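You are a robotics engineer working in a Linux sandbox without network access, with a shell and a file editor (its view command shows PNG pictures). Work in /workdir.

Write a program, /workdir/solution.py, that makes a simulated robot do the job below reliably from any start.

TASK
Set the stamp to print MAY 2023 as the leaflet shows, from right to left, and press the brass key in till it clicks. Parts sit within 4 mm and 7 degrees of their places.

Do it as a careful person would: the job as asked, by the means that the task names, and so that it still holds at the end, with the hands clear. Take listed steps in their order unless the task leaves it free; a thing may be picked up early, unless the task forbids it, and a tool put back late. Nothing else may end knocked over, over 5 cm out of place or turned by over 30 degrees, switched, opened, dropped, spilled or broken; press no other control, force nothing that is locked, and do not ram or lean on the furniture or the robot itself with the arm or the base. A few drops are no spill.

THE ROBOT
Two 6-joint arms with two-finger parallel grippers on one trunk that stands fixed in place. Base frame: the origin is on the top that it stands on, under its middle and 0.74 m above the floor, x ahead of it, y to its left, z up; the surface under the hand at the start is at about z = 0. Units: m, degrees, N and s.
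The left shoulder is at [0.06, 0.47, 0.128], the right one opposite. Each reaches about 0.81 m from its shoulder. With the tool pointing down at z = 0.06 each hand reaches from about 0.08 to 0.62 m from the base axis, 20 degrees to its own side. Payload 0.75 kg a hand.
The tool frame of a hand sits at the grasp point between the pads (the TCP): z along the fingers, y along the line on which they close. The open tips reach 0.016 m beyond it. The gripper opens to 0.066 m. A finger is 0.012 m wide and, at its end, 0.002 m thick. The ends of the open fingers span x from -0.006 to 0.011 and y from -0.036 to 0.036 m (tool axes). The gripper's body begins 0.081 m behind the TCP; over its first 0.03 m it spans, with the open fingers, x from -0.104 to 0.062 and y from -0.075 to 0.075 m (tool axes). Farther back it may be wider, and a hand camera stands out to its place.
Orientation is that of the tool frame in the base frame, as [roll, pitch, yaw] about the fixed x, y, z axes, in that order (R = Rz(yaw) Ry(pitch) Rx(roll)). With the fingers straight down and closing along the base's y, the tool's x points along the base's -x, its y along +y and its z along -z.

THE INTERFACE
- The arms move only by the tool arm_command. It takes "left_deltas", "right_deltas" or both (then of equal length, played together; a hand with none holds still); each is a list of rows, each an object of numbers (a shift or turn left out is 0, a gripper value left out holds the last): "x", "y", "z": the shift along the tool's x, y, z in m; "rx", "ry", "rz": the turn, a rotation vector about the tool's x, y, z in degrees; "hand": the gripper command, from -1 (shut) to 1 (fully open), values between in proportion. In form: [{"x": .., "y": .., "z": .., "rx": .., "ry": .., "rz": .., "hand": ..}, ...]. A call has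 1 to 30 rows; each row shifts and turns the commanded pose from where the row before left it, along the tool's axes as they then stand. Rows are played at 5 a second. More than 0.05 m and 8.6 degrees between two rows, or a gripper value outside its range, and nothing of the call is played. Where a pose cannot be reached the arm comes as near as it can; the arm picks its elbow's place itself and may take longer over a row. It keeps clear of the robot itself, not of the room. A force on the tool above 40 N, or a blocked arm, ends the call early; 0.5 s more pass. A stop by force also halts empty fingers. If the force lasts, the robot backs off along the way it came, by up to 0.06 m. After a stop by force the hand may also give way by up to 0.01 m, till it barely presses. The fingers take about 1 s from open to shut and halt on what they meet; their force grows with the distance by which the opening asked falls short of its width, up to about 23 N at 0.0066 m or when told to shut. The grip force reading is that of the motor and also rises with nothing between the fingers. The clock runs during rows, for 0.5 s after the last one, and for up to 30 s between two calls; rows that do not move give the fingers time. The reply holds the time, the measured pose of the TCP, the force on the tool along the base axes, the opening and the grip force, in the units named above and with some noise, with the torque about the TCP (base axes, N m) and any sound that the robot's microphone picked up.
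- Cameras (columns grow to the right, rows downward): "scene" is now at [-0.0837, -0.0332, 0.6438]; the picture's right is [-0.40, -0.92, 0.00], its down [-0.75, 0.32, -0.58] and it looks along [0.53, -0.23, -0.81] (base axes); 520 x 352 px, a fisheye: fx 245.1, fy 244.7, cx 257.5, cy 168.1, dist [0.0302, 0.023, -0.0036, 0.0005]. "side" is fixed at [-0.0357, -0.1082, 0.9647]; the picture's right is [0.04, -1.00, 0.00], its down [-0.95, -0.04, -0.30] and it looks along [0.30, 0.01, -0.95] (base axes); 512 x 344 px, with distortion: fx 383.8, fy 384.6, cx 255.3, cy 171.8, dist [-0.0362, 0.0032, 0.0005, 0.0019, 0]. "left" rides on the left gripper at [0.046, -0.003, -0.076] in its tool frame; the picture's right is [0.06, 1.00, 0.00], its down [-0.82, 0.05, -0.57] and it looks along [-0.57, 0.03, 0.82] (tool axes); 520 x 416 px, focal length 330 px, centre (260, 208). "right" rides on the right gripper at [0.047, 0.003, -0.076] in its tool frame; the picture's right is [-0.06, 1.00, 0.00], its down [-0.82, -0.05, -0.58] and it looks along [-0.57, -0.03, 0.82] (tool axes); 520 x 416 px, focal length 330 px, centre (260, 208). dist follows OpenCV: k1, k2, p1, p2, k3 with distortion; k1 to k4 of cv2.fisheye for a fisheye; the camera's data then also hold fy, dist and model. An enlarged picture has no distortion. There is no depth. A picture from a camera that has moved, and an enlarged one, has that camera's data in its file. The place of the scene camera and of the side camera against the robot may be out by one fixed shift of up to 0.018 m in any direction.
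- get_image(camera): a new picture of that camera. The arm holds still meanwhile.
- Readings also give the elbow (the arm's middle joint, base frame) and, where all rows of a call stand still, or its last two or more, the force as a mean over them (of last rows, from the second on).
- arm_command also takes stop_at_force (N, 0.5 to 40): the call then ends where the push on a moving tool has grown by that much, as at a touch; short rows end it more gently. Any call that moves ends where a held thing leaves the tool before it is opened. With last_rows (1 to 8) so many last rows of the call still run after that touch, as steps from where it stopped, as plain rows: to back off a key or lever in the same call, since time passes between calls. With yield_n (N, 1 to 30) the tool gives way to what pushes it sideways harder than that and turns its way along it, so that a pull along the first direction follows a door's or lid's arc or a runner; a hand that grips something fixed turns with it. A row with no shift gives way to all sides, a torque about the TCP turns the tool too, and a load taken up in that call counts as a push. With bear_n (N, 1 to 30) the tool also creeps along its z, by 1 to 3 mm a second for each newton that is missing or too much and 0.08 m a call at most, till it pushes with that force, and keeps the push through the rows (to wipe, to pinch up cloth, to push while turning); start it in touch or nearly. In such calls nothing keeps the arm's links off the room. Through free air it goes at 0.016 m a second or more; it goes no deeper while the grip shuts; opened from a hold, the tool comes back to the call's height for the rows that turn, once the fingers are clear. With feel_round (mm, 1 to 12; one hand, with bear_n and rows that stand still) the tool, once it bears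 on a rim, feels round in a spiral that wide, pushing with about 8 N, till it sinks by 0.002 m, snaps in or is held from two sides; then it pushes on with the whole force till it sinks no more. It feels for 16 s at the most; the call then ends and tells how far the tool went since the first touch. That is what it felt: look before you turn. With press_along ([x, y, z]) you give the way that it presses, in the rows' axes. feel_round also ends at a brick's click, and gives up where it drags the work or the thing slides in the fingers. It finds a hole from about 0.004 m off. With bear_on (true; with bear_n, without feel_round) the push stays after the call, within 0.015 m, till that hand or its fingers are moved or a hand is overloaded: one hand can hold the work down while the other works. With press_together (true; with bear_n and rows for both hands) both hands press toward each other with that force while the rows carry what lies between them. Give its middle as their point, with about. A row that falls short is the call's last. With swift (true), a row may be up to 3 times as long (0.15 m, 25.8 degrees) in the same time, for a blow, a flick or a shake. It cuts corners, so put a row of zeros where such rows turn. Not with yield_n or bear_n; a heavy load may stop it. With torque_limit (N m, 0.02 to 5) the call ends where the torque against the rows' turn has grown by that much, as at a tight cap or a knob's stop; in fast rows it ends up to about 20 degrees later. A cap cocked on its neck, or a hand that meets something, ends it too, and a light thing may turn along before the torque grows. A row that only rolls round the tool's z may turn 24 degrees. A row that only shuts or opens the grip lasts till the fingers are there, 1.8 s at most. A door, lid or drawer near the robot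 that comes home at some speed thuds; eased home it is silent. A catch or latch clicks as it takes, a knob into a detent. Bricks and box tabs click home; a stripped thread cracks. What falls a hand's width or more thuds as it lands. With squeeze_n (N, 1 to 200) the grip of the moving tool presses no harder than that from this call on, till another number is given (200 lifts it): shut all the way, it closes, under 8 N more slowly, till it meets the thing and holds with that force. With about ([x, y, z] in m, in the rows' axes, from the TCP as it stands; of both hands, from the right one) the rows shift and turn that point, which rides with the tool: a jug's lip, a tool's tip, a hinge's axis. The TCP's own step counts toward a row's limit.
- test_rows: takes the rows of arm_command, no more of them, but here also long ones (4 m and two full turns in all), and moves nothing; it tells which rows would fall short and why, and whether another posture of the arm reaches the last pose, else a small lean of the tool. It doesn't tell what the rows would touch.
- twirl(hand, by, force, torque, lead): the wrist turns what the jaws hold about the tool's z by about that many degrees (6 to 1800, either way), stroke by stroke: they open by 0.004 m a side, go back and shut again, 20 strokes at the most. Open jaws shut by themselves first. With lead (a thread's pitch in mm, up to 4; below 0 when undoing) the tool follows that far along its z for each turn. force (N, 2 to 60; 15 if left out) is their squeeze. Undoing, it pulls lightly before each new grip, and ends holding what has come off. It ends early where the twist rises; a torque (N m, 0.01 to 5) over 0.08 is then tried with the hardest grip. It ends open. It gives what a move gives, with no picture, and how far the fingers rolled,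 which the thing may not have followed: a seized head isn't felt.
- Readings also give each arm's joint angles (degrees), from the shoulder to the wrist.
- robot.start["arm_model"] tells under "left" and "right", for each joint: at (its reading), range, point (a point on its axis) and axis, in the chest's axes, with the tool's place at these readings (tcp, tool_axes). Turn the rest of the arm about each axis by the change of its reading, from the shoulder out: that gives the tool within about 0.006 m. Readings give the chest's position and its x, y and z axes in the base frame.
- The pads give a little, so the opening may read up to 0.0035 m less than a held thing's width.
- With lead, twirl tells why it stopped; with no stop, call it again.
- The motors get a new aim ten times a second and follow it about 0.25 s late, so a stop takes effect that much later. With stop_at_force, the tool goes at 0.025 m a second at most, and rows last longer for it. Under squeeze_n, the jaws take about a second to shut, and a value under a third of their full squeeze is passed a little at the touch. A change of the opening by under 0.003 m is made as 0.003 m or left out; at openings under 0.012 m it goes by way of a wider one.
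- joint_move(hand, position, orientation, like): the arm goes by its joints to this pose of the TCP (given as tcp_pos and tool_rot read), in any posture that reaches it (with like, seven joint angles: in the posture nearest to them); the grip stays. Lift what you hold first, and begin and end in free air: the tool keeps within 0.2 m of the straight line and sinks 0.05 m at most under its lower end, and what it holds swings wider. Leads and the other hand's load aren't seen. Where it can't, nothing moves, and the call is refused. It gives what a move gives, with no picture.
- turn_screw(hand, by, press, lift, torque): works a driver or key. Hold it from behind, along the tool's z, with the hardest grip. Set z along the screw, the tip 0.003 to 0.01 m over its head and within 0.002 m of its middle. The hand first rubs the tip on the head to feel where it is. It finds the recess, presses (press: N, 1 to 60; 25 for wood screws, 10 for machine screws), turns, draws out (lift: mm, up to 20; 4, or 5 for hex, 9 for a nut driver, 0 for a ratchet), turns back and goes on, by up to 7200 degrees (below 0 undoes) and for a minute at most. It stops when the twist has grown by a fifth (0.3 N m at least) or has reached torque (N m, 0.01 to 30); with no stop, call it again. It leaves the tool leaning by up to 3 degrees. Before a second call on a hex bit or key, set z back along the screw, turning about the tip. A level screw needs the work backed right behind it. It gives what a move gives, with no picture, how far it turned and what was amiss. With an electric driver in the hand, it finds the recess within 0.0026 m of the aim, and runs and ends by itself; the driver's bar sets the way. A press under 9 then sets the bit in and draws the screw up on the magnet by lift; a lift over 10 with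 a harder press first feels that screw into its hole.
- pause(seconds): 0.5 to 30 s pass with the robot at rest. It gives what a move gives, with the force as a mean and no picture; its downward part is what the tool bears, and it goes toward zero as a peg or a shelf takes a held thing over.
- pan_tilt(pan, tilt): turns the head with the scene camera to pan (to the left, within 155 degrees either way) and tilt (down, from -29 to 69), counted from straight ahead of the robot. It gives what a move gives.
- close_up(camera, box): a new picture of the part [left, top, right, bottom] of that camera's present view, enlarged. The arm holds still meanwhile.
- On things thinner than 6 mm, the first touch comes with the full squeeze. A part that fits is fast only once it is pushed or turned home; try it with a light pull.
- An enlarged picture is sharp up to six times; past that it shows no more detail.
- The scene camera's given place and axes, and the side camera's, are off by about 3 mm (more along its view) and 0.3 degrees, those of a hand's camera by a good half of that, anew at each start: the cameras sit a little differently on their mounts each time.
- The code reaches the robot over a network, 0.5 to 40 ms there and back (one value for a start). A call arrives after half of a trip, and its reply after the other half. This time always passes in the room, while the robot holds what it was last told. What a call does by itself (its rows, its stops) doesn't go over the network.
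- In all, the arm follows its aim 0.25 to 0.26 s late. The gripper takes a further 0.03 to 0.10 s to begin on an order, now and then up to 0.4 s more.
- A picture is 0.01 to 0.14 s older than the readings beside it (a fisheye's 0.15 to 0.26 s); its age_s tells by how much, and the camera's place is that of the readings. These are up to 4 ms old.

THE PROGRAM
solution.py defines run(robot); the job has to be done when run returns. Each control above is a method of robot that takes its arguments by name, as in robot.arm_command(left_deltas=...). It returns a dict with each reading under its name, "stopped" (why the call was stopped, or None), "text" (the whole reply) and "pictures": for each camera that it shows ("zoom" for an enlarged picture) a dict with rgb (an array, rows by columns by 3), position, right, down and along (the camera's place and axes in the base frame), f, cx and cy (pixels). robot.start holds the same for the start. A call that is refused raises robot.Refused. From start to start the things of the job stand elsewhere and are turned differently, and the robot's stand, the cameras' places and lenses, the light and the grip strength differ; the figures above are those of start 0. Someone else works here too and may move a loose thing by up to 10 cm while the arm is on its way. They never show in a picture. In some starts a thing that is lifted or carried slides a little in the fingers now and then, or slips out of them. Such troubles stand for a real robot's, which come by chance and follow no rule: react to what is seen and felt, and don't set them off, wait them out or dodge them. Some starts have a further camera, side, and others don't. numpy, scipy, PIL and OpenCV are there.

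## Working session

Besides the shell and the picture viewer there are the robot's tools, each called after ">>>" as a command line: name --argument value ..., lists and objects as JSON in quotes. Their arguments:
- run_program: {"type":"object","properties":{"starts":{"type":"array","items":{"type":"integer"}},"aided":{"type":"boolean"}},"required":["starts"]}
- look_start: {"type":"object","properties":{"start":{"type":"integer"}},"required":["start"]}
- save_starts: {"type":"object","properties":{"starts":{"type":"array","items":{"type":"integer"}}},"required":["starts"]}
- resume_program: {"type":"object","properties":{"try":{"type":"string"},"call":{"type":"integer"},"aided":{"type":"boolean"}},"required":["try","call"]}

Start 0 reads:
t: 0.0
left_tcp_pos: [0.3373, 0.1084, 0.2314]
left_tool_rot: [179.4, -0.4, 179.9]
left_contact_force: [0.0, -0.6, 0.0]
left_moment: [-0.02, 0.02, 0.01]
left_opening: 0.066
left_grasp_force: 0.1
left_joint angles: [52.5, 20.6, 0.0, 61.1, 0.0, 99.1, 52.4]
left_elbow: [0.1581, 0.3418, 0.388]
right_tcp_pos: [0.3535, -0.2239, 0.2324]
right_tool_rot: [-179.6, -0.5, -179.9]
right_contact_force: [0.5, 1.0, -0.8]
right_moment: [0.02, -0.02, 0.02]
right_opening: 0.066
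right_grasp_force: 0.0
right_joint angles: [40.0, 5.0, 0.0, 83.0, 0.0, 92.7, 39.9]
right_elbow: [0.125, -0.4151, 0.4221]
chest position: [-0.0, -0.0001, 0.1281]
chest axes: [[1.0, 0.0, 0.0], [0.0, 1.0, 0.0], [0.0, 0.0, 1.0]]
head pan, tilt: [-23.5, 54.4]
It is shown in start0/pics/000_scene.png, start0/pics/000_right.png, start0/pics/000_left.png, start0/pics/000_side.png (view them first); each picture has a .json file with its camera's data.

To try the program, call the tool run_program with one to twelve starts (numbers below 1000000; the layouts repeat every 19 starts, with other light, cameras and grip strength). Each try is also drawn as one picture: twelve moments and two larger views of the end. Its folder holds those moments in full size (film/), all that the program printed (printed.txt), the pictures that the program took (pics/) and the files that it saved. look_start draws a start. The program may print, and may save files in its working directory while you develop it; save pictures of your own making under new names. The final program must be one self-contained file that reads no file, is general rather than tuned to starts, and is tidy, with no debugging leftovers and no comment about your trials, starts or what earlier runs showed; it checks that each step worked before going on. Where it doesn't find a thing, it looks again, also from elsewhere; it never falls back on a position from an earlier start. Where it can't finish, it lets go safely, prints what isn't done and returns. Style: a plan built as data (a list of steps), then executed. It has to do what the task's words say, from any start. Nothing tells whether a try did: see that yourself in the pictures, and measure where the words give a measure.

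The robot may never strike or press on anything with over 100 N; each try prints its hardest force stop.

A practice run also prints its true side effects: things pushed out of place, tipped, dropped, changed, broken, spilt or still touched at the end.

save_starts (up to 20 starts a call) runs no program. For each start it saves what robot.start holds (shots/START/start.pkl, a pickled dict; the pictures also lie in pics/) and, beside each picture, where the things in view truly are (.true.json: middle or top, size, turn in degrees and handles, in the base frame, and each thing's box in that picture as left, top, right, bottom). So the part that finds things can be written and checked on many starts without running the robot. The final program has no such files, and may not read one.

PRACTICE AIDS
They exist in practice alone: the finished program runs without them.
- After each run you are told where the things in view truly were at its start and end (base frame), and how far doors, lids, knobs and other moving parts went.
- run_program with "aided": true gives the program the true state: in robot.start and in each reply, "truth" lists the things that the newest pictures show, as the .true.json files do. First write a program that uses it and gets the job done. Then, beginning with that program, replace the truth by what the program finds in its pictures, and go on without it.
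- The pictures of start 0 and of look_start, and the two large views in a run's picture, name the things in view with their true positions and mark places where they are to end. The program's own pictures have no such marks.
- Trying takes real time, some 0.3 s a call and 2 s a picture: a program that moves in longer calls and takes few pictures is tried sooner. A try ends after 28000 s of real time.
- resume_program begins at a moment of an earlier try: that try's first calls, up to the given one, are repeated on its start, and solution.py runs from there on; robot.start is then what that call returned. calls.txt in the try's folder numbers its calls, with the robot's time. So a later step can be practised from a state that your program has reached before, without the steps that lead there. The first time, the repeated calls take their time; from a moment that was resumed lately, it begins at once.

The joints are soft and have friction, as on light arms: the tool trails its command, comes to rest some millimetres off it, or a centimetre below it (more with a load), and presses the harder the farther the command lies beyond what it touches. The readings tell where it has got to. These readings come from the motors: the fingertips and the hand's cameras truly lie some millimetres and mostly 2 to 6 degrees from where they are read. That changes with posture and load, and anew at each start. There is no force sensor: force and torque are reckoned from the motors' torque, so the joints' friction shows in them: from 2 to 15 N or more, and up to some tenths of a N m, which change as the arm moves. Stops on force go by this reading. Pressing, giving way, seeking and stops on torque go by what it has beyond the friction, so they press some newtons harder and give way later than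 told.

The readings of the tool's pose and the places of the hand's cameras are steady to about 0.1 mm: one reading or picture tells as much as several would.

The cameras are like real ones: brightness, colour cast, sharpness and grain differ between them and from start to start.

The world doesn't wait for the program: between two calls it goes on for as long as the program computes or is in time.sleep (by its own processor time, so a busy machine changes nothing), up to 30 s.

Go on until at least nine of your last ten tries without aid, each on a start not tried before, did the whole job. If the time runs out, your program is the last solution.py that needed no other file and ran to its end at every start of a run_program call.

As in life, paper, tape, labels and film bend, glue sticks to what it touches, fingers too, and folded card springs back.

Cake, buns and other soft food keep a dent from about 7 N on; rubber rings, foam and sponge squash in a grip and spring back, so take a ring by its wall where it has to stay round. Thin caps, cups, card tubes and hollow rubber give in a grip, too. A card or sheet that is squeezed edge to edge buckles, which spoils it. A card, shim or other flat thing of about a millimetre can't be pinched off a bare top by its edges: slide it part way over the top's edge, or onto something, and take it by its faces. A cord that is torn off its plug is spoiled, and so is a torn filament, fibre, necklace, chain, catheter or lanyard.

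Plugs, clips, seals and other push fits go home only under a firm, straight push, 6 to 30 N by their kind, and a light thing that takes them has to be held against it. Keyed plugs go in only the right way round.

```bash
cd /workdir; ls -laR . | head -50; cat start0/pics/*.json; nproc; free -g; python3 -c "import cv2, scipy, numpy; print(cv2.__version__, scipy.__version__, numpy.__version__)"
```

```text
.:
total 16
drwxr-xr-x  4 agent agent 4096 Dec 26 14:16 .
drwxr-xr-x 22 root  root  4096 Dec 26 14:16 ..
drwxr-xr-x  2 agent agent 4096 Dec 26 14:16 pics
drwxr-xr-x  3 agent agent 4096 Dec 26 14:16 start0

./pics:
total 8
drwxr-xr-x 2 agent agent 4096 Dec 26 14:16 .
drwxr-xr-x 4 agent agent 4096 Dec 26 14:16 ..

./start0:
total 12
drwxr-xr-x 3 agent agent 4096 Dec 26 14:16 .
drwxr-xr-x 4 agent agent 4096 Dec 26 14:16 ..
drwxr-xr-x 2 agent agent 4096 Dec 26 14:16 pics

./start0/pics:
total 1140
drwxr-xr-x 2 agent agent   4096 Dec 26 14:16 .
drwxr-xr-x 3 agent agent   4096 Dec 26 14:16 ..
-rw-r--r-- 1 agent agent    198 Jan  1  1970 000_left.json
-rw-r--r-- 1 agent agent 279642 Jan  1  1970 000_left.png
-rw-r--r-- 1 agent agent    201 Jan  1  1970 000_right.json
-rw-r--r-- 1 agent agent 276811 Jan  1  1970 000_right.png
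-rw-r--r-- 1 agent agent    276 Jan  1  1970 000_scene.json
-rw-r--r-- 1 agent agent 304340 Jan  1  1970 000_scene.png
-rw-r--r-- 1 agent agent    278 Jan  1  1970 000_side.json
-rw-r--r-- 1 agent agent 270630 Jan  1  1970 000_side.png
{"position": [0.2915, 0.1052, 0.3085], "right": [-0.0588, 0.9982, 0.0099], "down": [0.8211, 0.0427, 0.5692], "along": [0.5677, 0.0417, -0.8221], "f": 330.1, "cx": 260.0, "cy": 208.0, "age_s": 0.053}{"position": [0.3072, -0.2205, 0.3089], "right": [0.0582, 0.9983, -0.0082], "down": [0.8213, -0.0432, 0.5688], "along": [0.5675, -0.0399, -0.8224], "f": 330.1, "cx": 260.0, "cy": 208.0, "age_s": 0.038}{"position": [-0.0837, -0.0332, 0.6438], "right": [-0.3993, -0.9168, 0.0], "down": [-0.7455, 0.3246, -0.5821], "along": [0.5337, -0.2324, -0.8131], "f": 245.1, "cx": 257.5, "cy": 168.1, "fy": 244.7, "dist": [0.0302, 0.023, -0.0036, 0.0005], "model": "fisheye", "age_s": 0.187}{"position": [-0.0357, -0.1082, 0.9647], "right": [0.0384, -0.9993, 0.0], "down": [-0.9535, -0.0366, -0.2991], "along": [0.2988, 0.0115, -0.9542], "f": 383.8, "cx": 255.3, "cy": 171.8, "fy": 384.6, "dist": [-0.0362, 0.0032, 0.0005, 0.0019, 0], "model": "radial", "age_s": 0.026}2
               total        used        free      shared  buff/cache   available
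Mem:               3           0           3           0           0           3
Swap:              0           0           0
4.12.0 1.16.1 2.3.5
```

View /workdir/start0/pics/000_scene.png

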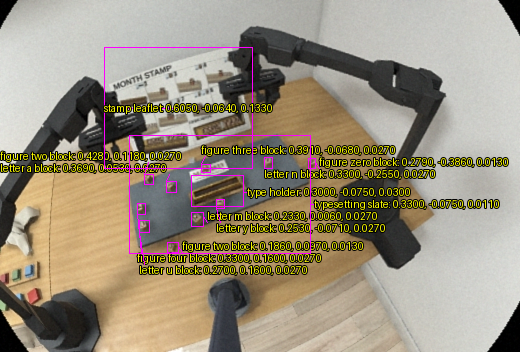

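View /workdir/start0/pics/000_right.png

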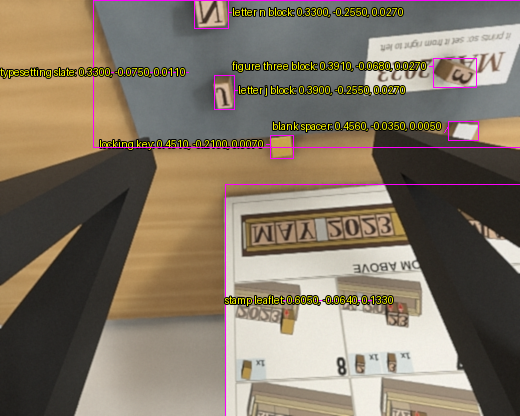

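View /workdir/start0/pics/000_left.png

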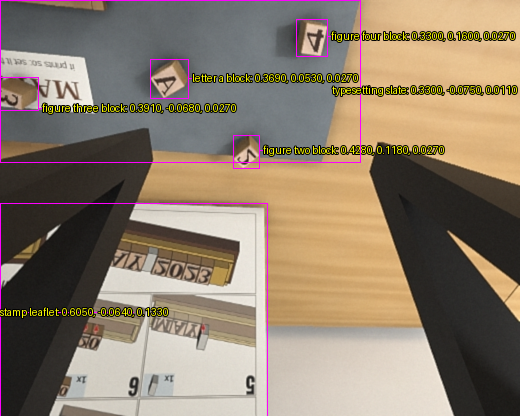

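View /workdir/start0/pics/000_side.png

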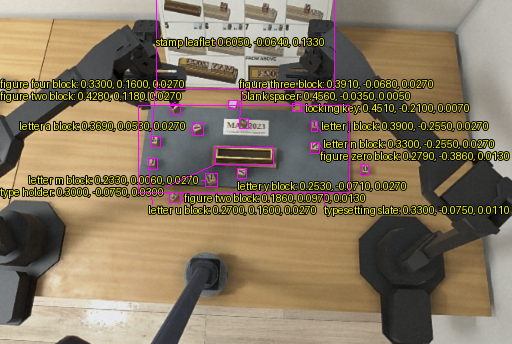

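>>> save_starts --starts '[0,1,2,3,4,5,6,7,8,9,10,11,12,13,14,15,16,17,18]'

```text
shots/0: start.pkl, pics/000_scene.true.json, pics/000_right.true.json, pics/000_left.true.json, pics/000_side.true.json
shots/1: start.pkl, pics/000_scene.true.json, pics/000_right.true.json, pics/000_left.true.json, pics/000_side.true.json
shots/2: start.pkl, pics/000_scene.true.json, pics/000_right.true.json, pics/000_left.true.json, pics/000_side.true.json
shots/3: start.pkl, pics/000_scene.true.json, pics/000_right.true.json, pics/000_left.true.json, pics/000_side.true.json
shots/4: start.pkl, pics/000_scene.true.json, pics/000_right.true.json, pics/000_left.true.json, pics/000_side.true.json
shots/5: start.pkl, pics/000_scene.true.json, pics/000_right.true.json, pics/000_left.true.json, pics/000_side.true.json
shots/6: start.pkl, pics/000_scene.true.json, pics/000_right.true.json, pics/000_left.true.json, pics/000_side.true.json
shots/7: start.pkl, pics/000_scene.true.json, pics/000_right.true.json, pics/000_left.true.json, pics/000_side.true.json
shots/8: start.pkl, pics/000_scene.true.json, pics/000_right.true.json, pics/000_left.true.json, pics/000_side.true.json
shots/9: start.pkl, pics/000_scene.true.json, pics/000_right.true.json, pics/000_left.true.json, pics/000_side.true.json
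shots/10: start.pkl, pics/000_scene.true.json, pics/000_right.true.json, pics/000_left.true.json, pics/000_side.true.json
shots/11: start.pkl, pics/000_scene.true.json, pics/000_right.true.json, pics/000_left.true.json, pics/000_side.true.json
shots/12: start.pkl, pics/000_scene.true.json, pics/000_right.true.json, pics/000_left.true.json, pics/000_side.true.json
shots/13: start.pkl, pics/000_scene.true.json, pics/000_right.true.json, pics/000_left.true.json, pics/000_side.true.json
shots/14: start.pkl, pics/000_scene.true.json, pics/000_right.true.json, pics/000_left.true.json, pics/000_side.true.json
shots/15: start.pkl, pics/000_scene.true.json, pics/000_right.true.json, pics/000_left.true.json, pics/000_side.true.json
shots/16: start.pkl, pics/000_scene.true.json, pics/000_right.true.json, pics/000_left.true.json, pics/000_side.true.json
shots/17: start.pkl, pics/000_scene.true.json, pics/000_right.true.json, pics/000_left.true.json, pics/000_side.true.json
shots/18: start.pkl, pics/000_scene.true.json, pics/000_right.true.json, pics/000_left.true.json, pics/000_side.true.json
```

```bash
cd /workdir; cat shots/0/pics/000_scene.true.json; echo; cat shots/0/pics/000_right.true.json; echo; python3 -c "
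import pickle
s=pickle.load(open('shots/0/start.pkl','rb'))
for k,v in s.items():
    if k!='pictures': print(k,':',v)
for k,v in s['pictures'].items():
    print(k,{a:(b if a!='rgb' else b.shape) for a,b in v.items()})
"; pip list 2>/dev/null; fc-list | head
```

```text
{"time_s": 0.0, "things": [{"name": "letter m block", "centre": [0.233, 0.006, 0.027], "size": [0.021, 0.02, 0.026], "yaw": -63.0, "tilt": 0, "foot_top_z": [0.014, 0.04], "box": [191, 212, 203, 226]}, {"name": "letter a block", "centre": [0.369, 0.053, 0.027], "size": [0.018, 0.02, 0.026], "yaw": 33.0, "tilt": 0, "foot_top_z": [0.014, 0.04], "box": [166, 181, 176, 192]}, {"name": "letter y block", "centre": [0.253, -0.071, 0.027], "size": [0.016, 0.02, 0.026], "yaw": 169.0, "tilt": 0, "foot_top_z": [0.014, 0.04], "box": [216, 199, 224, 208]}, {"name": "blank spacer", "centre": [0.456, -0.035, 0.005], "size": [0.009, 0.02, 0.021], "yaw": -33.0, "tilt": 90, "foot_top_z": [0.0, 0.009]}, {"name": "figure two block", "centre": [0.428, 0.118, 0.027], "size": [0.014, 0.02, 0.026], "yaw": -134.0, "tilt": 0, "foot_top_z": [0.014, 0.04], "box": [144, 174, 153, 184]}, {"name": "figure zero block", "centre": [0.279, -0.386, 0.013], "size": [0.014, 0.02, 0.026], "yaw": -94.0, "tilt": 0, "foot_top_z": [0.0, 0.026], "box": [308, 158, 315, 168]}, {"name": "figure two block", "centre": [0.186, 0.097, 0.013], "size": [0.014, 0.02, 0.026], "yaw": 53.0, "tilt": 0, "foot_top_z": [0.0, 0.026], "box": [167, 242, 178, 252]}, {"name": "figure three block", "centre": [0.391, -0.068, 0.027], "size": [0.012, 0.02, 0.026], "yaw": 161.0, "tilt": 0, "foot_top_z": [0.014, 0.04], "box": [201, 164, 210, 172]}, {"name": "locking key", "centre": [0.451, -0.21, 0.007], "size": [0.014, 0.02, 0.021], "yaw": -179.0, "tilt": 90, "foot_top_z":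 [0.0, 0.014]}, {"name": "figure four block", "centre": [0.33, 0.16, 0.027], "size": [0.016, 0.02, 0.026], "yaw": -92.0, "tilt": 0, "foot_top_z": [0.014, 0.04], "box": [137, 203, 145, 214]}, {"name": "letter n block", "centre": [0.33, -0.255, 0.027], "size": [0.02, 0.02, 0.026], "yaw": -91.0, "tilt": 0, "foot_top_z": [0.014, 0.04], "box": [264, 157, 272, 168]}, {"name": "letter j block", "centre": [0.39, -0.255, 0.027], "size": [0.012, 0.02, 0.026], "yaw": -89.0, "tilt": 0, "foot_top_z": [0.014, 0.04]}, {"name": "letter u block", "centre": [0.27, 0.16, 0.027], "size": [0.018, 0.02, 0.026], "yaw": -88.0, "tilt": 0, "foot_top_z": [0.014, 0.04], "box": [139, 220, 149, 232]}, {"name": "type holder", "centre": [0.3, -0.075, 0.03], "size": [0.15, 0.038, 0.031], "yaw": -90.0, "tilt": 0, "foot_top_z": [0.014, 0.045], "box": [191, 175, 243, 206]}, {"name": "typesetting slate", "centre": [0.33, -0.075, 0.011], "size": [0.54, 0.22, 0.022], "yaw": -90.0, "tilt": 0, "foot_top_z": [0.0, 0.022], "box": [129, 135, 310, 253]}, {"name": "stamp leaflet", "centre": [0.605, -0.064, 0.133], "size": [0.42, 0.193, 0.265], "yaw": -89.0, "tilt": 0, "foot_top_z": [0.0, 0.265], "box": [104, 47, 252, 168]}]}
{"time_s": 0.0, "things": [{"name": "letter m block", "centre": [0.233, 0.006, 0.027], "size": [0.021, 0.02, 0.026], "yaw": -63.0, "tilt": 0, "foot_top_z": [0.014, 0.04]}, {"name": "letter a block", "centre": [0.369, 0.053, 0.027], "size": [0.018, 0.02, 0.026], "yaw": 33.0, "tilt": 0, "foot_top_z": [0.014, 0.04]}, {"name": "letter y block", "centre": [0.253, -0.071, 0.027], "size": [0.016, 0.02, 0.026], "yaw": 169.0, "tilt": 0, "foot_top_z": [0.014, 0.04]}, {"name": "blank spacer", "centre": [0.456, -0.035, 0.005], "size": [0.009, 0.02, 0.021], "yaw": -33.0, "tilt": 90, "foot_top_z": [0.0, 0.009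], "box": [448, 121, 478, 140]}, {"name": "figure two block", "centre": [0.428, 0.118, 0.027], "size": [0.014, 0.02, 0.026], "yaw": -134.0, "tilt": 0, "foot_top_z": [0.014, 0.04]}, {"name": "figure zero block", "centre": [0.279, -0.386, 0.013], "size": [0.014, 0.02, 0.026], "yaw": -94.0, "tilt": 0, "foot_top_z": [0.0, 0.026]}, {"name": "figure two block", "centre": [0.186, 0.097, 0.013], "size": [0.014, 0.02, 0.026], "yaw": 53.0, "tilt": 0, "foot_top_z": [0.0, 0.026]}, {"name": "figure three block", "centre": [0.391, -0.068, 0.027], "size": [0.012, 0.02, 0.026], "yaw": 161.0, "tilt": 0, "foot_top_z": [0.014, 0.04], "box": [433, 58, 476, 87]}, {"name": "locking key", "centre": [0.451, -0.21, 0.007], "size": [0.014, 0.02, 0.021], "yaw": -179.0, "tilt": 90, "foot_top_z": [0.0, 0.014], "box": [270, 135, 293, 158]}, {"name": "figure four block", "centre": [0.33, 0.16, 0.027], "size": [0.016, 0.02, 0.026], "yaw": -92.0, "tilt": 0, "foot_top_z": [0.014, 0.04]}, {"name": "letter n block", "centre": [0.33, -0.255, 0.027], "size": [0.02, 0.02, 0.026], "yaw": -91.0, "tilt": 0, "foot_top_z": [0.014, 0.04], "box": [194, 0, 228, 28]}, {"name": "letter j block", "centre": [0.39, -0.255, 0.027], "size": [0.012, 0.02, 0.026], "yaw": -89.0, "tilt": 0, "foot_top_z": [0.014, 0.04], "box": [214, 75, 234, 109]}, {"name": "letter u block", "centre": [0.27, 0.16, 0.027], "size": [0.018, 0.02, 0.026], "yaw": -88.0, "tilt": 0, "foot_top_z": [0.014, 0.04]}, {"name": "type holder", "centre": [0.3, -0.075, 0.03], "size": [0.15, 0.038, 0.031], "yaw": -90.0, "tilt": 0, "foot_top_z": [0.014, 0.045]}, {"name": "typesetting slate", "centre": [0.33, -0.075, 0.011], "size": [0.54, 0.22, 0.022], "yaw": -90.0, "tilt": 0, "foot_top_z": [0.0, 0.022], "box": [93, 0, 520, 147]}, {"name": "stamp leaflet", "centre":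 [0.605, -0.064, 0.133], "size": [0.42, 0.193, 0.265], "yaw": -89.0, "tilt": 0, "foot_top_z": [0.0, 0.265], "box": [225, 184, 520, 416]}]}
stopped : None
text : t: 0.0
left_tcp_pos: [0.3373, 0.1084, 0.2314]
left_tool_rot: [179.4, -0.4, 179.9]
left_contact_force: [0.0, -0.6, 0.0]
left_moment: [-0.02, 0.02, 0.01]
left_opening: 0.066
left_grasp_force: 0.1
left_joint angles: [52.5, 20.6, 0.0, 61.1, 0.0, 99.1, 52.4]
left_elbow: [0.1581, 0.3418, 0.388]
right_tcp_pos: [0.3535, -0.2239, 0.2324]
right_tool_rot: [-179.6, -0.5, -179.9]
right_contact_force: [0.5, 1.0, -0.8]
right_moment: [0.02, -0.02, 0.02]
right_opening: 0.066
right_grasp_force: 0.0
right_joint angles: [40.0, 5.0, 0.0, 83.0, 0.0, 92.7, 39.9]
right_elbow: [0.125, -0.4151, 0.4221]
chest position: [-0.0, -0.0001, 0.1281]
chest axes: [[1.0, 0.0, 0.0], [0.0, 1.0, 0.0], [0.0, 0.0, 1.0]]
head pan, tilt: [-23.5, 54.4]
t : 0.0
left_tcp_pos : [0.3373, 0.1084, 0.2314]
left_tool_rot : [179.4, -0.4, 179.9]
left_contact_force : [0.0, -0.6, 0.0]
left_moment : [-0.02, 0.02, 0.01]
left_opening : 0.066
left_grasp_force : 0.1
left_joint angles : [52.5, 20.6, 0.0, 61.1, 0.0, 99.1, 52.4]
left_elbow : [0.1581, 0.3418, 0.388]
right_tcp_pos : [0.3535, -0.2239, 0.2324]
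right_tool_rot : [-179.6, -0.5, -179.9]
right_contact_force : [0.5, 1.0, -0.8]
right_moment : [0.02, -0.02, 0.02]
right_opening : 0.066
right_grasp_force : 0.0
right_joint angles : [40.0, 5.0, 0.0, 83.0, 0.0, 92.7, 39.9]
right_elbow : [0.125, -0.4151, 0.4221]
chest position : [-0.0, -0.0001, 0.1281]
chest axes : [[1.0, 0.0, 0.0], [0.0, 1.0, 0.0], [0.0, 0.0, 1.0]]
head pan, tilt : [-23.5, 54.4]
arm_model : {'left': {'at': [52.52, 20.63, 0.0, 61.06, 0.03, 99.06, 52.42], 'range': [[-175.0, 175.0], [-104.0, 70.0], [0.0, 0.0], [2.0, 178.0], [-175.0, 175.0], [-105.0, 126.0], [-175.0, 175.0]], 'point': [[0.06, 0.47, -0.048], [0.06, 0.47, 0.0], [0.06, 0.47, 0.0], [0.1582, 0.3419, 0.2598], [0.2787, 0.1849, 0.2887], [0.3389, 0.1063, 0.3032], [0.338, 0.1074, 0.1984]], 'axis': [[0.0, 0.0, -1.0], [0.7935, 0.6085, 0.0], [0.0, 0.0, 0.0], [0.7935, 0.6085, 0.0], [-0.6021, 0.7852, -0.1445], [0.7936, 0.6084, -0.0006], [0.0084, -0.0101, 0.9999]], 'slides': [False, False, False, False, False, False, False], 'tcp': [0.3373, 0.1083, 0.1034], 'tool_axes': [[-1.0, 0.0009, 0.0076], [0.001, 0.9999, 0.0101], [-0.0076, 0.0101, -0.9999]]}, 'right': {'at': [39.99, 5.0, 0.0, 83.0, 0.01, 92.65, 39.86], 'range': [[-175.0, 175.0], [-104.0, 70.0], [0.0, 0.0], [2.0, 178.0], [-175.0, 175.0], [-105.0, 126.0], [-175.0, 175.0]], 'point': [[0.06, -0.47, -0.048], [0.06, -0.47, 0.0], [0.06, -0.47, 0.0], [0.1255, -0.4151, 0.2937], [0.2786, -0.2866, 0.3007], [0.3552, -0.2224, 0.3042], [0.3542, -0.2231, 0.1994]], 'axis': [[0.0, 0.0, 1.0], [-0.6427, 0.7661, 0.0], [0.0, 0.0, 0.0], [-0.6427, 0.7661, 0.0], [0.7657, 0.6423, 0.0349], [-0.6427, 0.7661, 0.0003], [-0.0089, -0.0071, -0.9999]], 'slides': [False, False, False, False, False, False, False], 'tcp': [0.3535, -0.2238, 0.1044], 'tool_axes': [[-1.0, -0.0015, 0.0081], [-0.0015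, 1.0, -0.0071], [-0.0081, -0.0071, -0.9999]]}}
scene {'position': array([-0.0837, -0.0332,  0.6438]), 'right': array([-0.3993, -0.9168,  0.    ]), 'down': array([-0.7455,  0.3246, -0.5821]), 'along': array([ 0.5337, -0.2324, -0.8131]), 'f': 245.1, 'cx': 257.5, 'cy': 168.1, 'fy': 244.7, 'dist': array([ 0.0302,  0.023 , -0.0036,  0.0005]), 'model': 'fisheye', 'age_s': 0.187, 'rgb': (352, 520, 3)}
right {'position': array([ 0.3072, -0.2205,  0.3089]), 'right': array([ 0.0582,  0.9983, -0.0082]), 'down': array([ 0.8213, -0.0432,  0.5688]), 'along': array([ 0.5675, -0.0399, -0.8224]), 'f': 330.1, 'cx': 260.0, 'cy': 208.0, 'age_s': 0.038, 'rgb': (416, 520, 3)}
left {'position': array([0.2915, 0.1052, 0.3085]), 'right': array([-0.0588,  0.9982,  0.0099]), 'down': array([0.8211, 0.0427, 0.5692]), 'along': array([ 0.5677,  0.0417, -0.8221]), 'f': 330.1, 'cx': 260.0, 'cy': 208.0, 'age_s': 0.053, 'rgb': (416, 520, 3)}
side {'position': array([-0.0357, -0.1082,  0.9647]), 'right': array([ 0.0384, -0.9993,  0.    ]), 'down': array([-0.9535, -0.0366, -0.2991]), 'along': array([ 0.2988,  0.0115, -0.9542]), 'f': 383.8, 'cx': 255.3, 'cy': 171.8, 'fy': 384.6, 'dist': array([-0.0362,  0.0032,  0.0005,  0.0019,  0.    ]), 'model': 'radial', 'age_s': 0.026, 'rgb': (344, 512, 3)}bash: fc-list: command not found
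```

```bash
cd /workdir; python3 -c "
import pickle,cv2,numpy as np
for cam,name in (('scene','m_scene'),('side','m_side')):
  ims=[]
  for s in range(19):
    st=pickle.load(open(f'shots/{s}/start.pkl','rb'))
    im=cv2.resize(st['pictures'][cam]['rgb'],(520,352))[:,:,::-1].copy()
    cv2.putText(im,str(s),(5,25),0,0.9,(0,0,255),2)
    ims.append(im)
  ims.append(ims[0]*0)
  cv2.imwrite(f'pics/{name}.png',np.vstack([np.hstack(ims[i*4:i*4+4]) for i in range(5)]))
"
cat > solution.py <<'E'
import numpy as np
def run(robot):
    print(robot.start['text'])
    r=robot.pan_tilt(pan=0,tilt=45)
    print(r['text'], list(r['pictures']))
    r=robot.joint_move(hand='left',position=[0.3,0.35,0.25],orientation=[180,0,180])
    print(r['text'])
    r=robot.joint_move(hand='right',position=[0.3,-0.42,0.25],orientation=[180,0,180])
    print(r['text'])
    r=robot.get_image(camera='scene')
    print(r['text'])
    for box in ([170,60,370,220],[200,70,300,140],[270,70,370,140],[200,130,300,200],[270,130,370,200],[230,190,330,260]):
        r=robot.close_up(camera='scene',box=box)
        print(r['text'],{k:(v if k!='rgb' else v.shape) for k,v in r['pictures']['zoom'].items()})
E
```

```text
(no output)
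```

View /workdir/pics/m_scene.png

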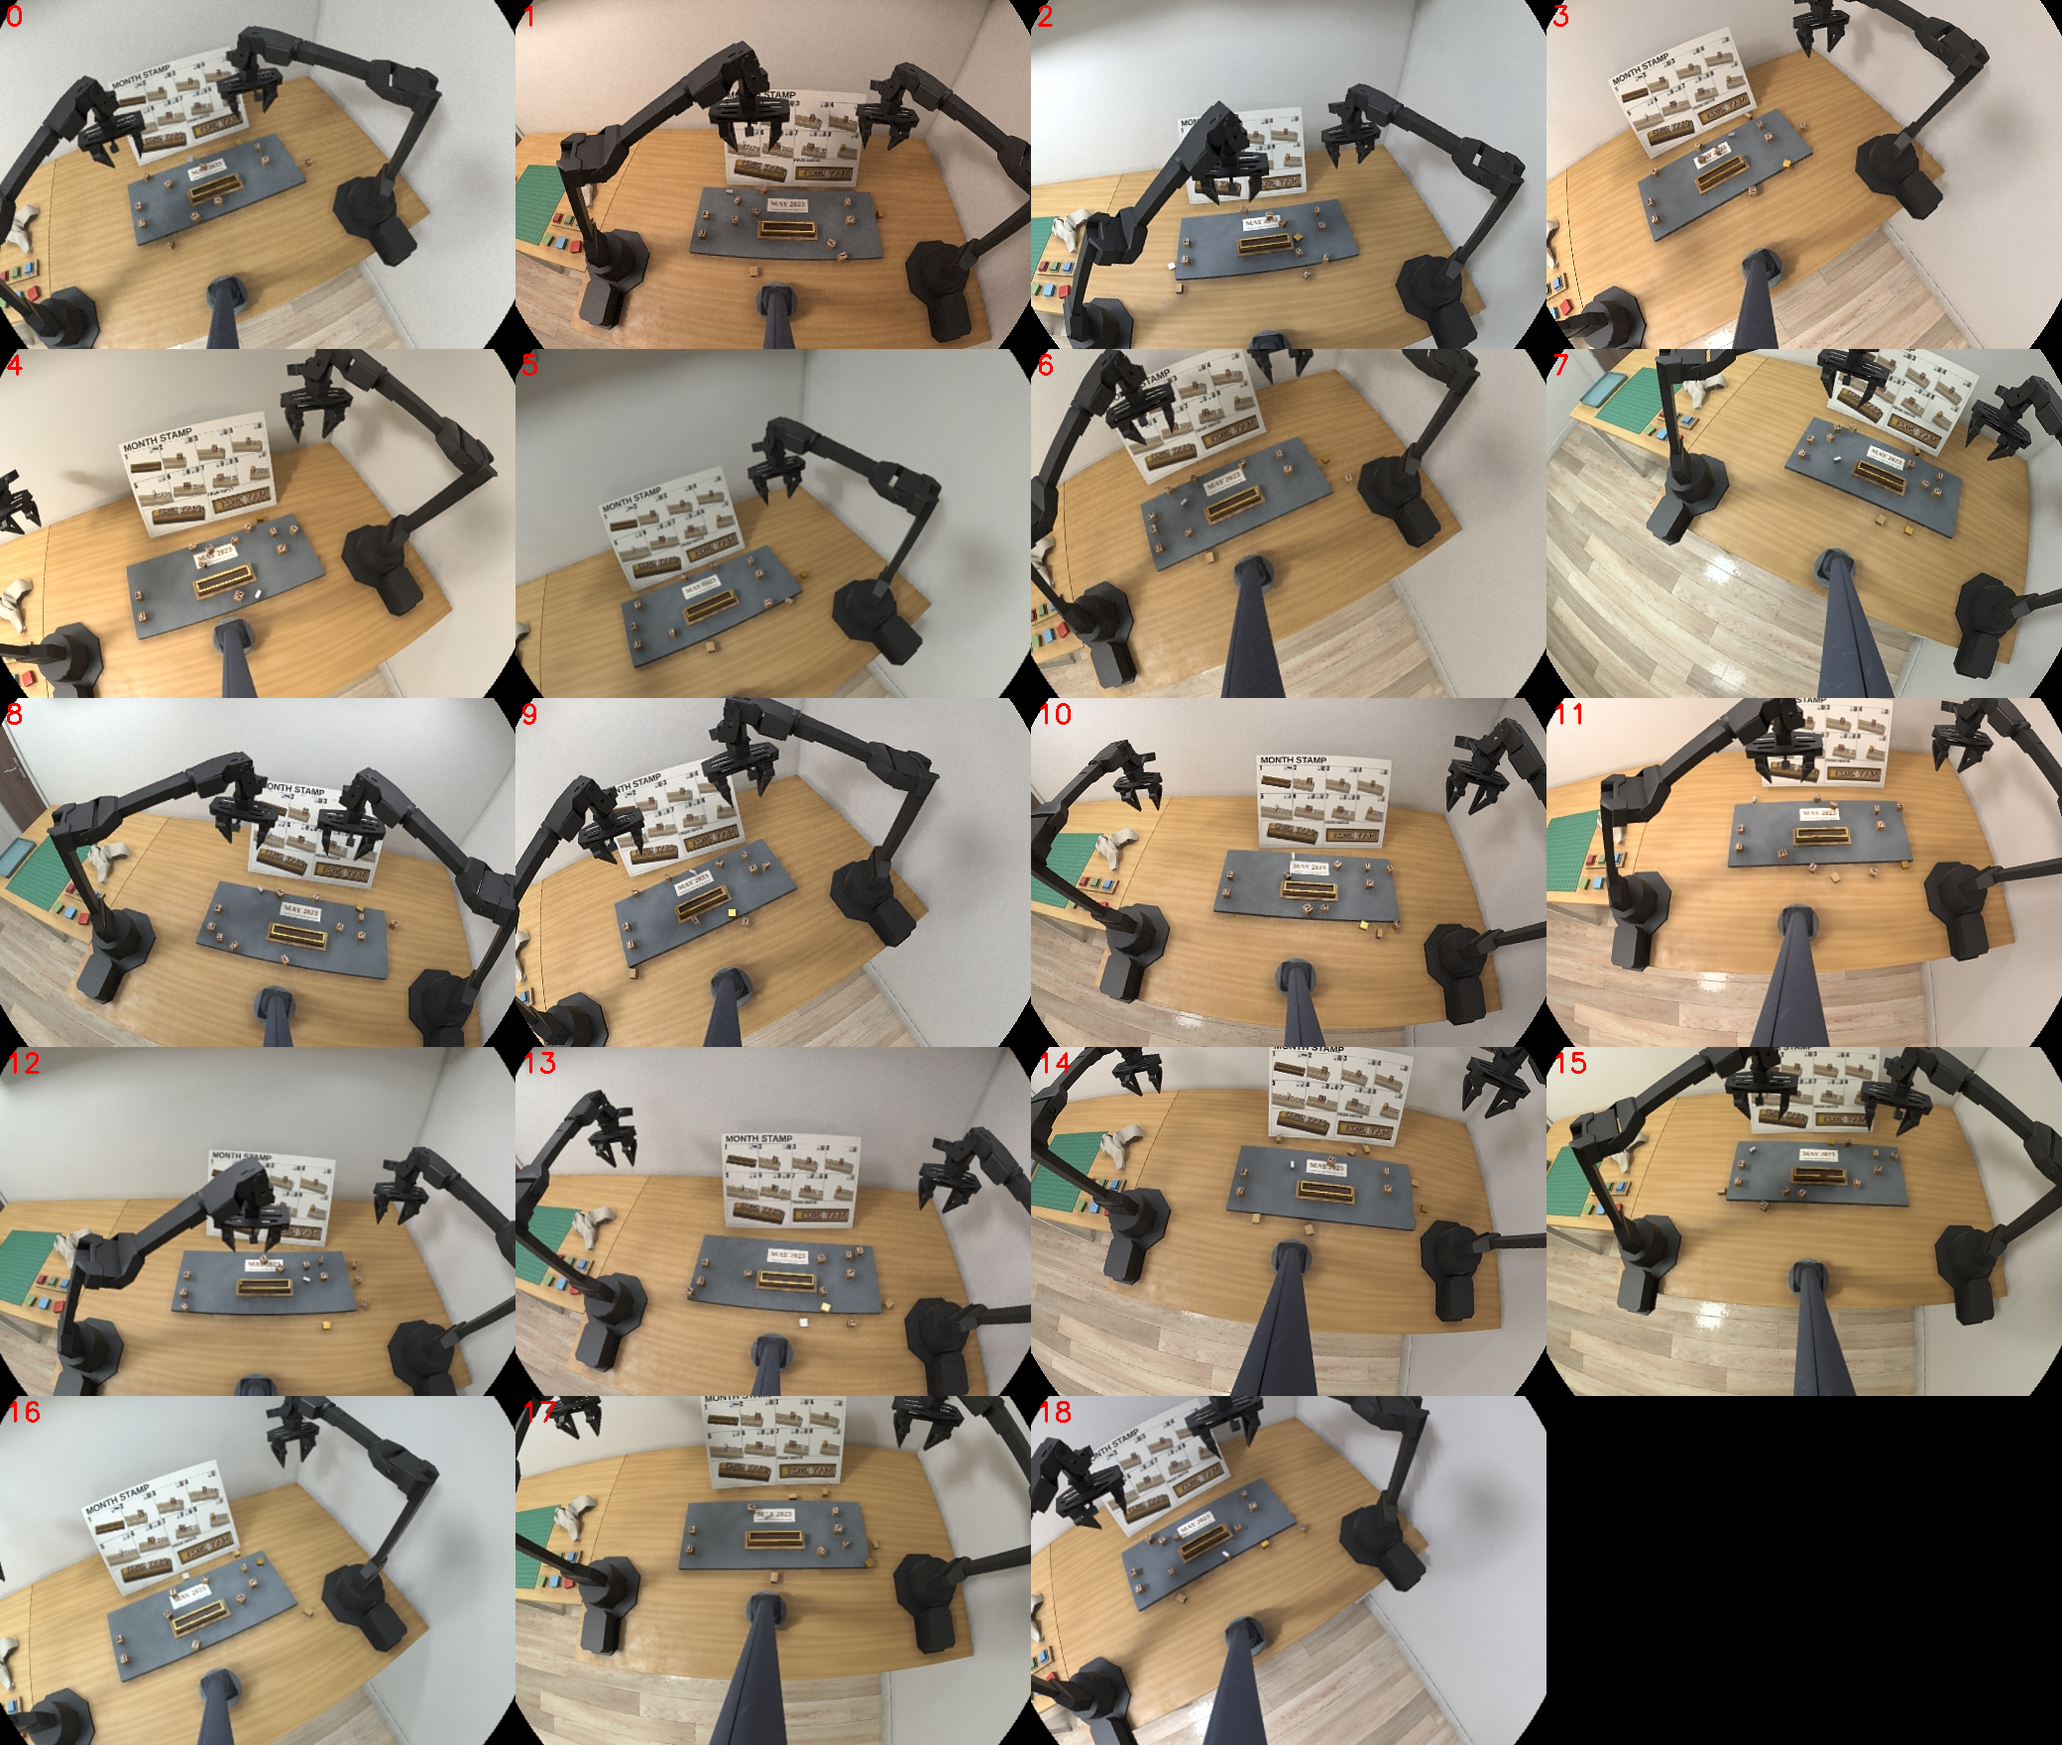

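>>> run_program --starts '[0]' --aided true

```text
start 0: the program ran to its end; ended at 4 s after 10 calls; force stops 0; side effects: none; picture: runs/002_start0/film.png
truly, at the start (base frame, m): letter m block middle [0.233, 0.006, 0.027], turned -63.0 degrees; letter a block middle [0.369, 0.053, 0.027], turned 33.0 degrees; letter y block middle [0.253, -0.071, 0.027], turned 169.0 degrees; blank spacer middle [0.456, -0.035, 0.005], turned -33.0 degrees; figure two block middle [0.428, 0.118, 0.027], turned -134.0 degrees; figure zero block middle [0.279, -0.386, 0.013], turned -94.0 degrees; figure two block middle [0.186, 0.097, 0.013], turned 53.0 degrees; figure three block middle [0.391, -0.068, 0.027], turned 161.0 degrees; locking key middle [0.451, -0.21, 0.007], turned -179.0 degrees; figure four block middle [0.33, 0.16, 0.027], turned -92.0 degrees; letter n block middle [0.33, -0.255, 0.027], turned -91.0 degrees; letter j block middle [0.39, -0.255, 0.027], turned -89.0 degrees; letter u block middle [0.27, 0.16, 0.027], turned -88.0 degrees; type holder middle [0.3, -0.075, 0.03], turned -90.0 degrees; typesetting slate middle [0.33, -0.075, 0.011], turned -90.0 degrees; stamp leaflet middle [0.605, -0.064, 0.133], turned -89.0 degrees
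truly, at the end (base frame, m): letter m block middle [0.233, 0.006, 0.027], turned -63.0 degrees; letter a block middle [0.369, 0.053, 0.027], turned 33.0 degrees; letter y block middle [0.253, -0.071, 0.027], turned 169.0 degrees; blank spacer middle [0.456, -0.035, 0.005], turned -33.0 degrees; figure two block middle [0.428, 0.118, 0.027], turned -134.0 degrees; figure zero block middle [0.279, -0.386, 0.013], turned -94.0 degrees; figure two block middle [0.186, 0.097, 0.013], turned 53.0 degrees; figure three block middle [0.391, -0.068, 0.027], turned 161.0 degrees; locking key middle [0.451, -0.21, 0.007], turned -179.0 degrees; letter n block middle [0.33, -0.255, 0.027], turned -91.0 degrees; letter j block middle [0.39, -0.255, 0.027], turned -89.0 degrees; figure four block middle [0.33, 0.16, 0.027], turned -92.0 degrees; letter u block middle [0.27, 0.16, 0.027], turned -88.0 degrees; red ink pad lid middle [0.175, 0.597, 0.008], turned -73.0 degrees; ink pad block middle [0.26, 0.672, 0.013], turned -90.0 degrees; type holder middle [0.3, -0.075, 0.03], turned -90.0 degrees
eft_grasp_force: 0.1
left_joint angles: [26.7, -15.6, 0.0, 103.8, 0.0, 93.4, 26.6]
left_elbow: [0.039, 0.4808, 0.4332]
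right_tcp_pos: [0.3042, -0.4185, 0.2453]
right_tool_rot: [-179.8, -0.9, -180.0]
right_contact_force: [7.8, 2.7, 3.1]
right_moment: [0.04, -0.27, 0.0]
right_opening: 0.066
right_grasp_force: 0.0
right_joint angles: [11.9, -20.0, 0.0, 107.2, 0.0, 93.8, 11.9]
right_elbow: [0.014, -0.4801, 0.43]
chest position: [-0.0, -0.0001, 0.1281]
chest axes: [[1.0, -0.0001, 0.0], [0.0001, 1.0, 0.0], [0.0, 0.0, 1.0]]
head pan, tilt: [0.0, 44.9]
taken
2.31 times; it has an f, cx and cy of its own {'position': array([-0.0659, -0.    ,  0.6585]), 'right': array([-2.e-04, -1.e+00,  0.e+00]), 'down': array([-7.063e-01,  2.000e-04, -7.079e-01]), 'along': array([ 7.079e-01, -2.000e-04, -7.063e-01]), 'f': 566.5, 'cx': 223.9, 'cy': 337.1, 'age_s': 0.188, 'rgb': (520, 520, 3)}
4.88 times; it has an f, cx and cy of its own {'position': array([-0.0659, -0.    ,  0.6585]), 'right': array([-2.e-04, -1.e+00,  0.e+00]), 'down': array([-7.063e-01,  2.000e-04, -7.079e-01]), 'along': array([ 7.079e-01, -2.000e-04, -7.063e-01]), 'f': 1195.5, 'cx': 299.7, 'cy': 585.1, 'age_s': 0.198, 'rgb': (520, 520, 3)}
4.56 times; it has an f, cx and cy of its own {'position': array([-0.0659, -0.    ,  0.6585]), 'right': array([-2.e-04, -1.e+00,  0.e+00]), 'down': array([-7.063e-01,  2.000e-04, -7.079e-01]), 'along': array([ 7.079e-01, -2.000e-04, -7.063e-01]), 'f': 1117.5, 'cx': -57.3, 'cy': 576.3, 'age_s': 0.208, 'rgb': (520, 520, 3)}
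5.09 times; it has an f, cx and cy of its own {'position': array([-0.0659, -0.    ,  0.6585]), 'right': array([-2.e-04, -1.e+00,  0.e+00]), 'down': array([-7.063e-01,  2.000e-04, -7.079e-01]), 'along': array([ 7.079e-01, -2.000e-04, -7.063e-01]), 'f': 1247.7, 'cx': 299.5, 'cy': 276.2, 'age_s': 0.194, 'rgb': (520, 520, 3)}
4.79 times; it has an f, cx and cy of its own {'position': array([-0.0659, -0.    ,  0.6585]), 'right': array([-2.e-04, -1.e+00,  0.e+00]), 'down': array([-7.063e-01,  2.000e-04, -7.079e-01]), 'along': array([ 7.079e-01, -2.000e-04, -7.063e-01]), 'f': 1173.6, 'cx': -60.2, 'cy': 275.8, 'age_s': 0.181, 'rgb': (520, 520, 3)}
4.87 times; it has an f, cx and cy of its own {'position': array([-0.0659, -0.    ,  0.6585]), 'right': array([-2.e-04, -1.e+00,  0.e+00]), 'down': array([-7.063e-01,  2.000e-04, -7.079e-01]), 'along': array([ 7.079e-01, -2.000e-04, -7.063e-01]), 'f': 1194.1, 'cx': 140.5, 'cy': -34.6, 'age_s': 0.191, 'rgb': (520, 520, 3)}
```

```bash
cd /workdir; ls -R runs/002_start0; cat runs/002_start0/calls.txt; cd runs/002_start0/pics; python3 -c "
import cv2,glob,numpy as np
f=sorted(glob.glob('*zoom*.png'))
ims=[cv2.imread(x) for x in f]
cv2.imwrite('/workdir/pics/a.png',np.vstack([np.hstack(ims[:3]),np.hstack(ims[3:6])]))
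"
```

```text
runs/002_start0:
calls.txt
film
film.png
pics
printed.txt
solution.py

runs/002_start0/film:
00_0s.png
01_0s.png
02_0s.png
03_4s.png
04_4s.png
05_4s.png
06_4s.png
07_4s.png
08_4s.png
09_4s.png
10_4s.png
11_4s.png

runs/002_start0/pics:
000_left.json
000_left.png
000_right.json
000_right.png
000_scene.json
000_scene.png
000_side.json
000_side.png
004_scene.json
004_scene.png
005_zoom.json
005_zoom.png
006_zoom.json
006_zoom.png
007_zoom.json
007_zoom.png
008_zoom.json
008_zoom.png
009_zoom.json
009_zoom.png
010_zoom.json
010_zoom.png
1 1.3 s pan_tilt
2 2.9 s joint_move
3 4.1 s joint_move
4 4.1 s get_image
5 4.1 s close_up
6 4.2 s close_up
7 4.2 s close_up
8 4.2 s close_up
9 4.2 s close_up
10 4.2 s close_up
```

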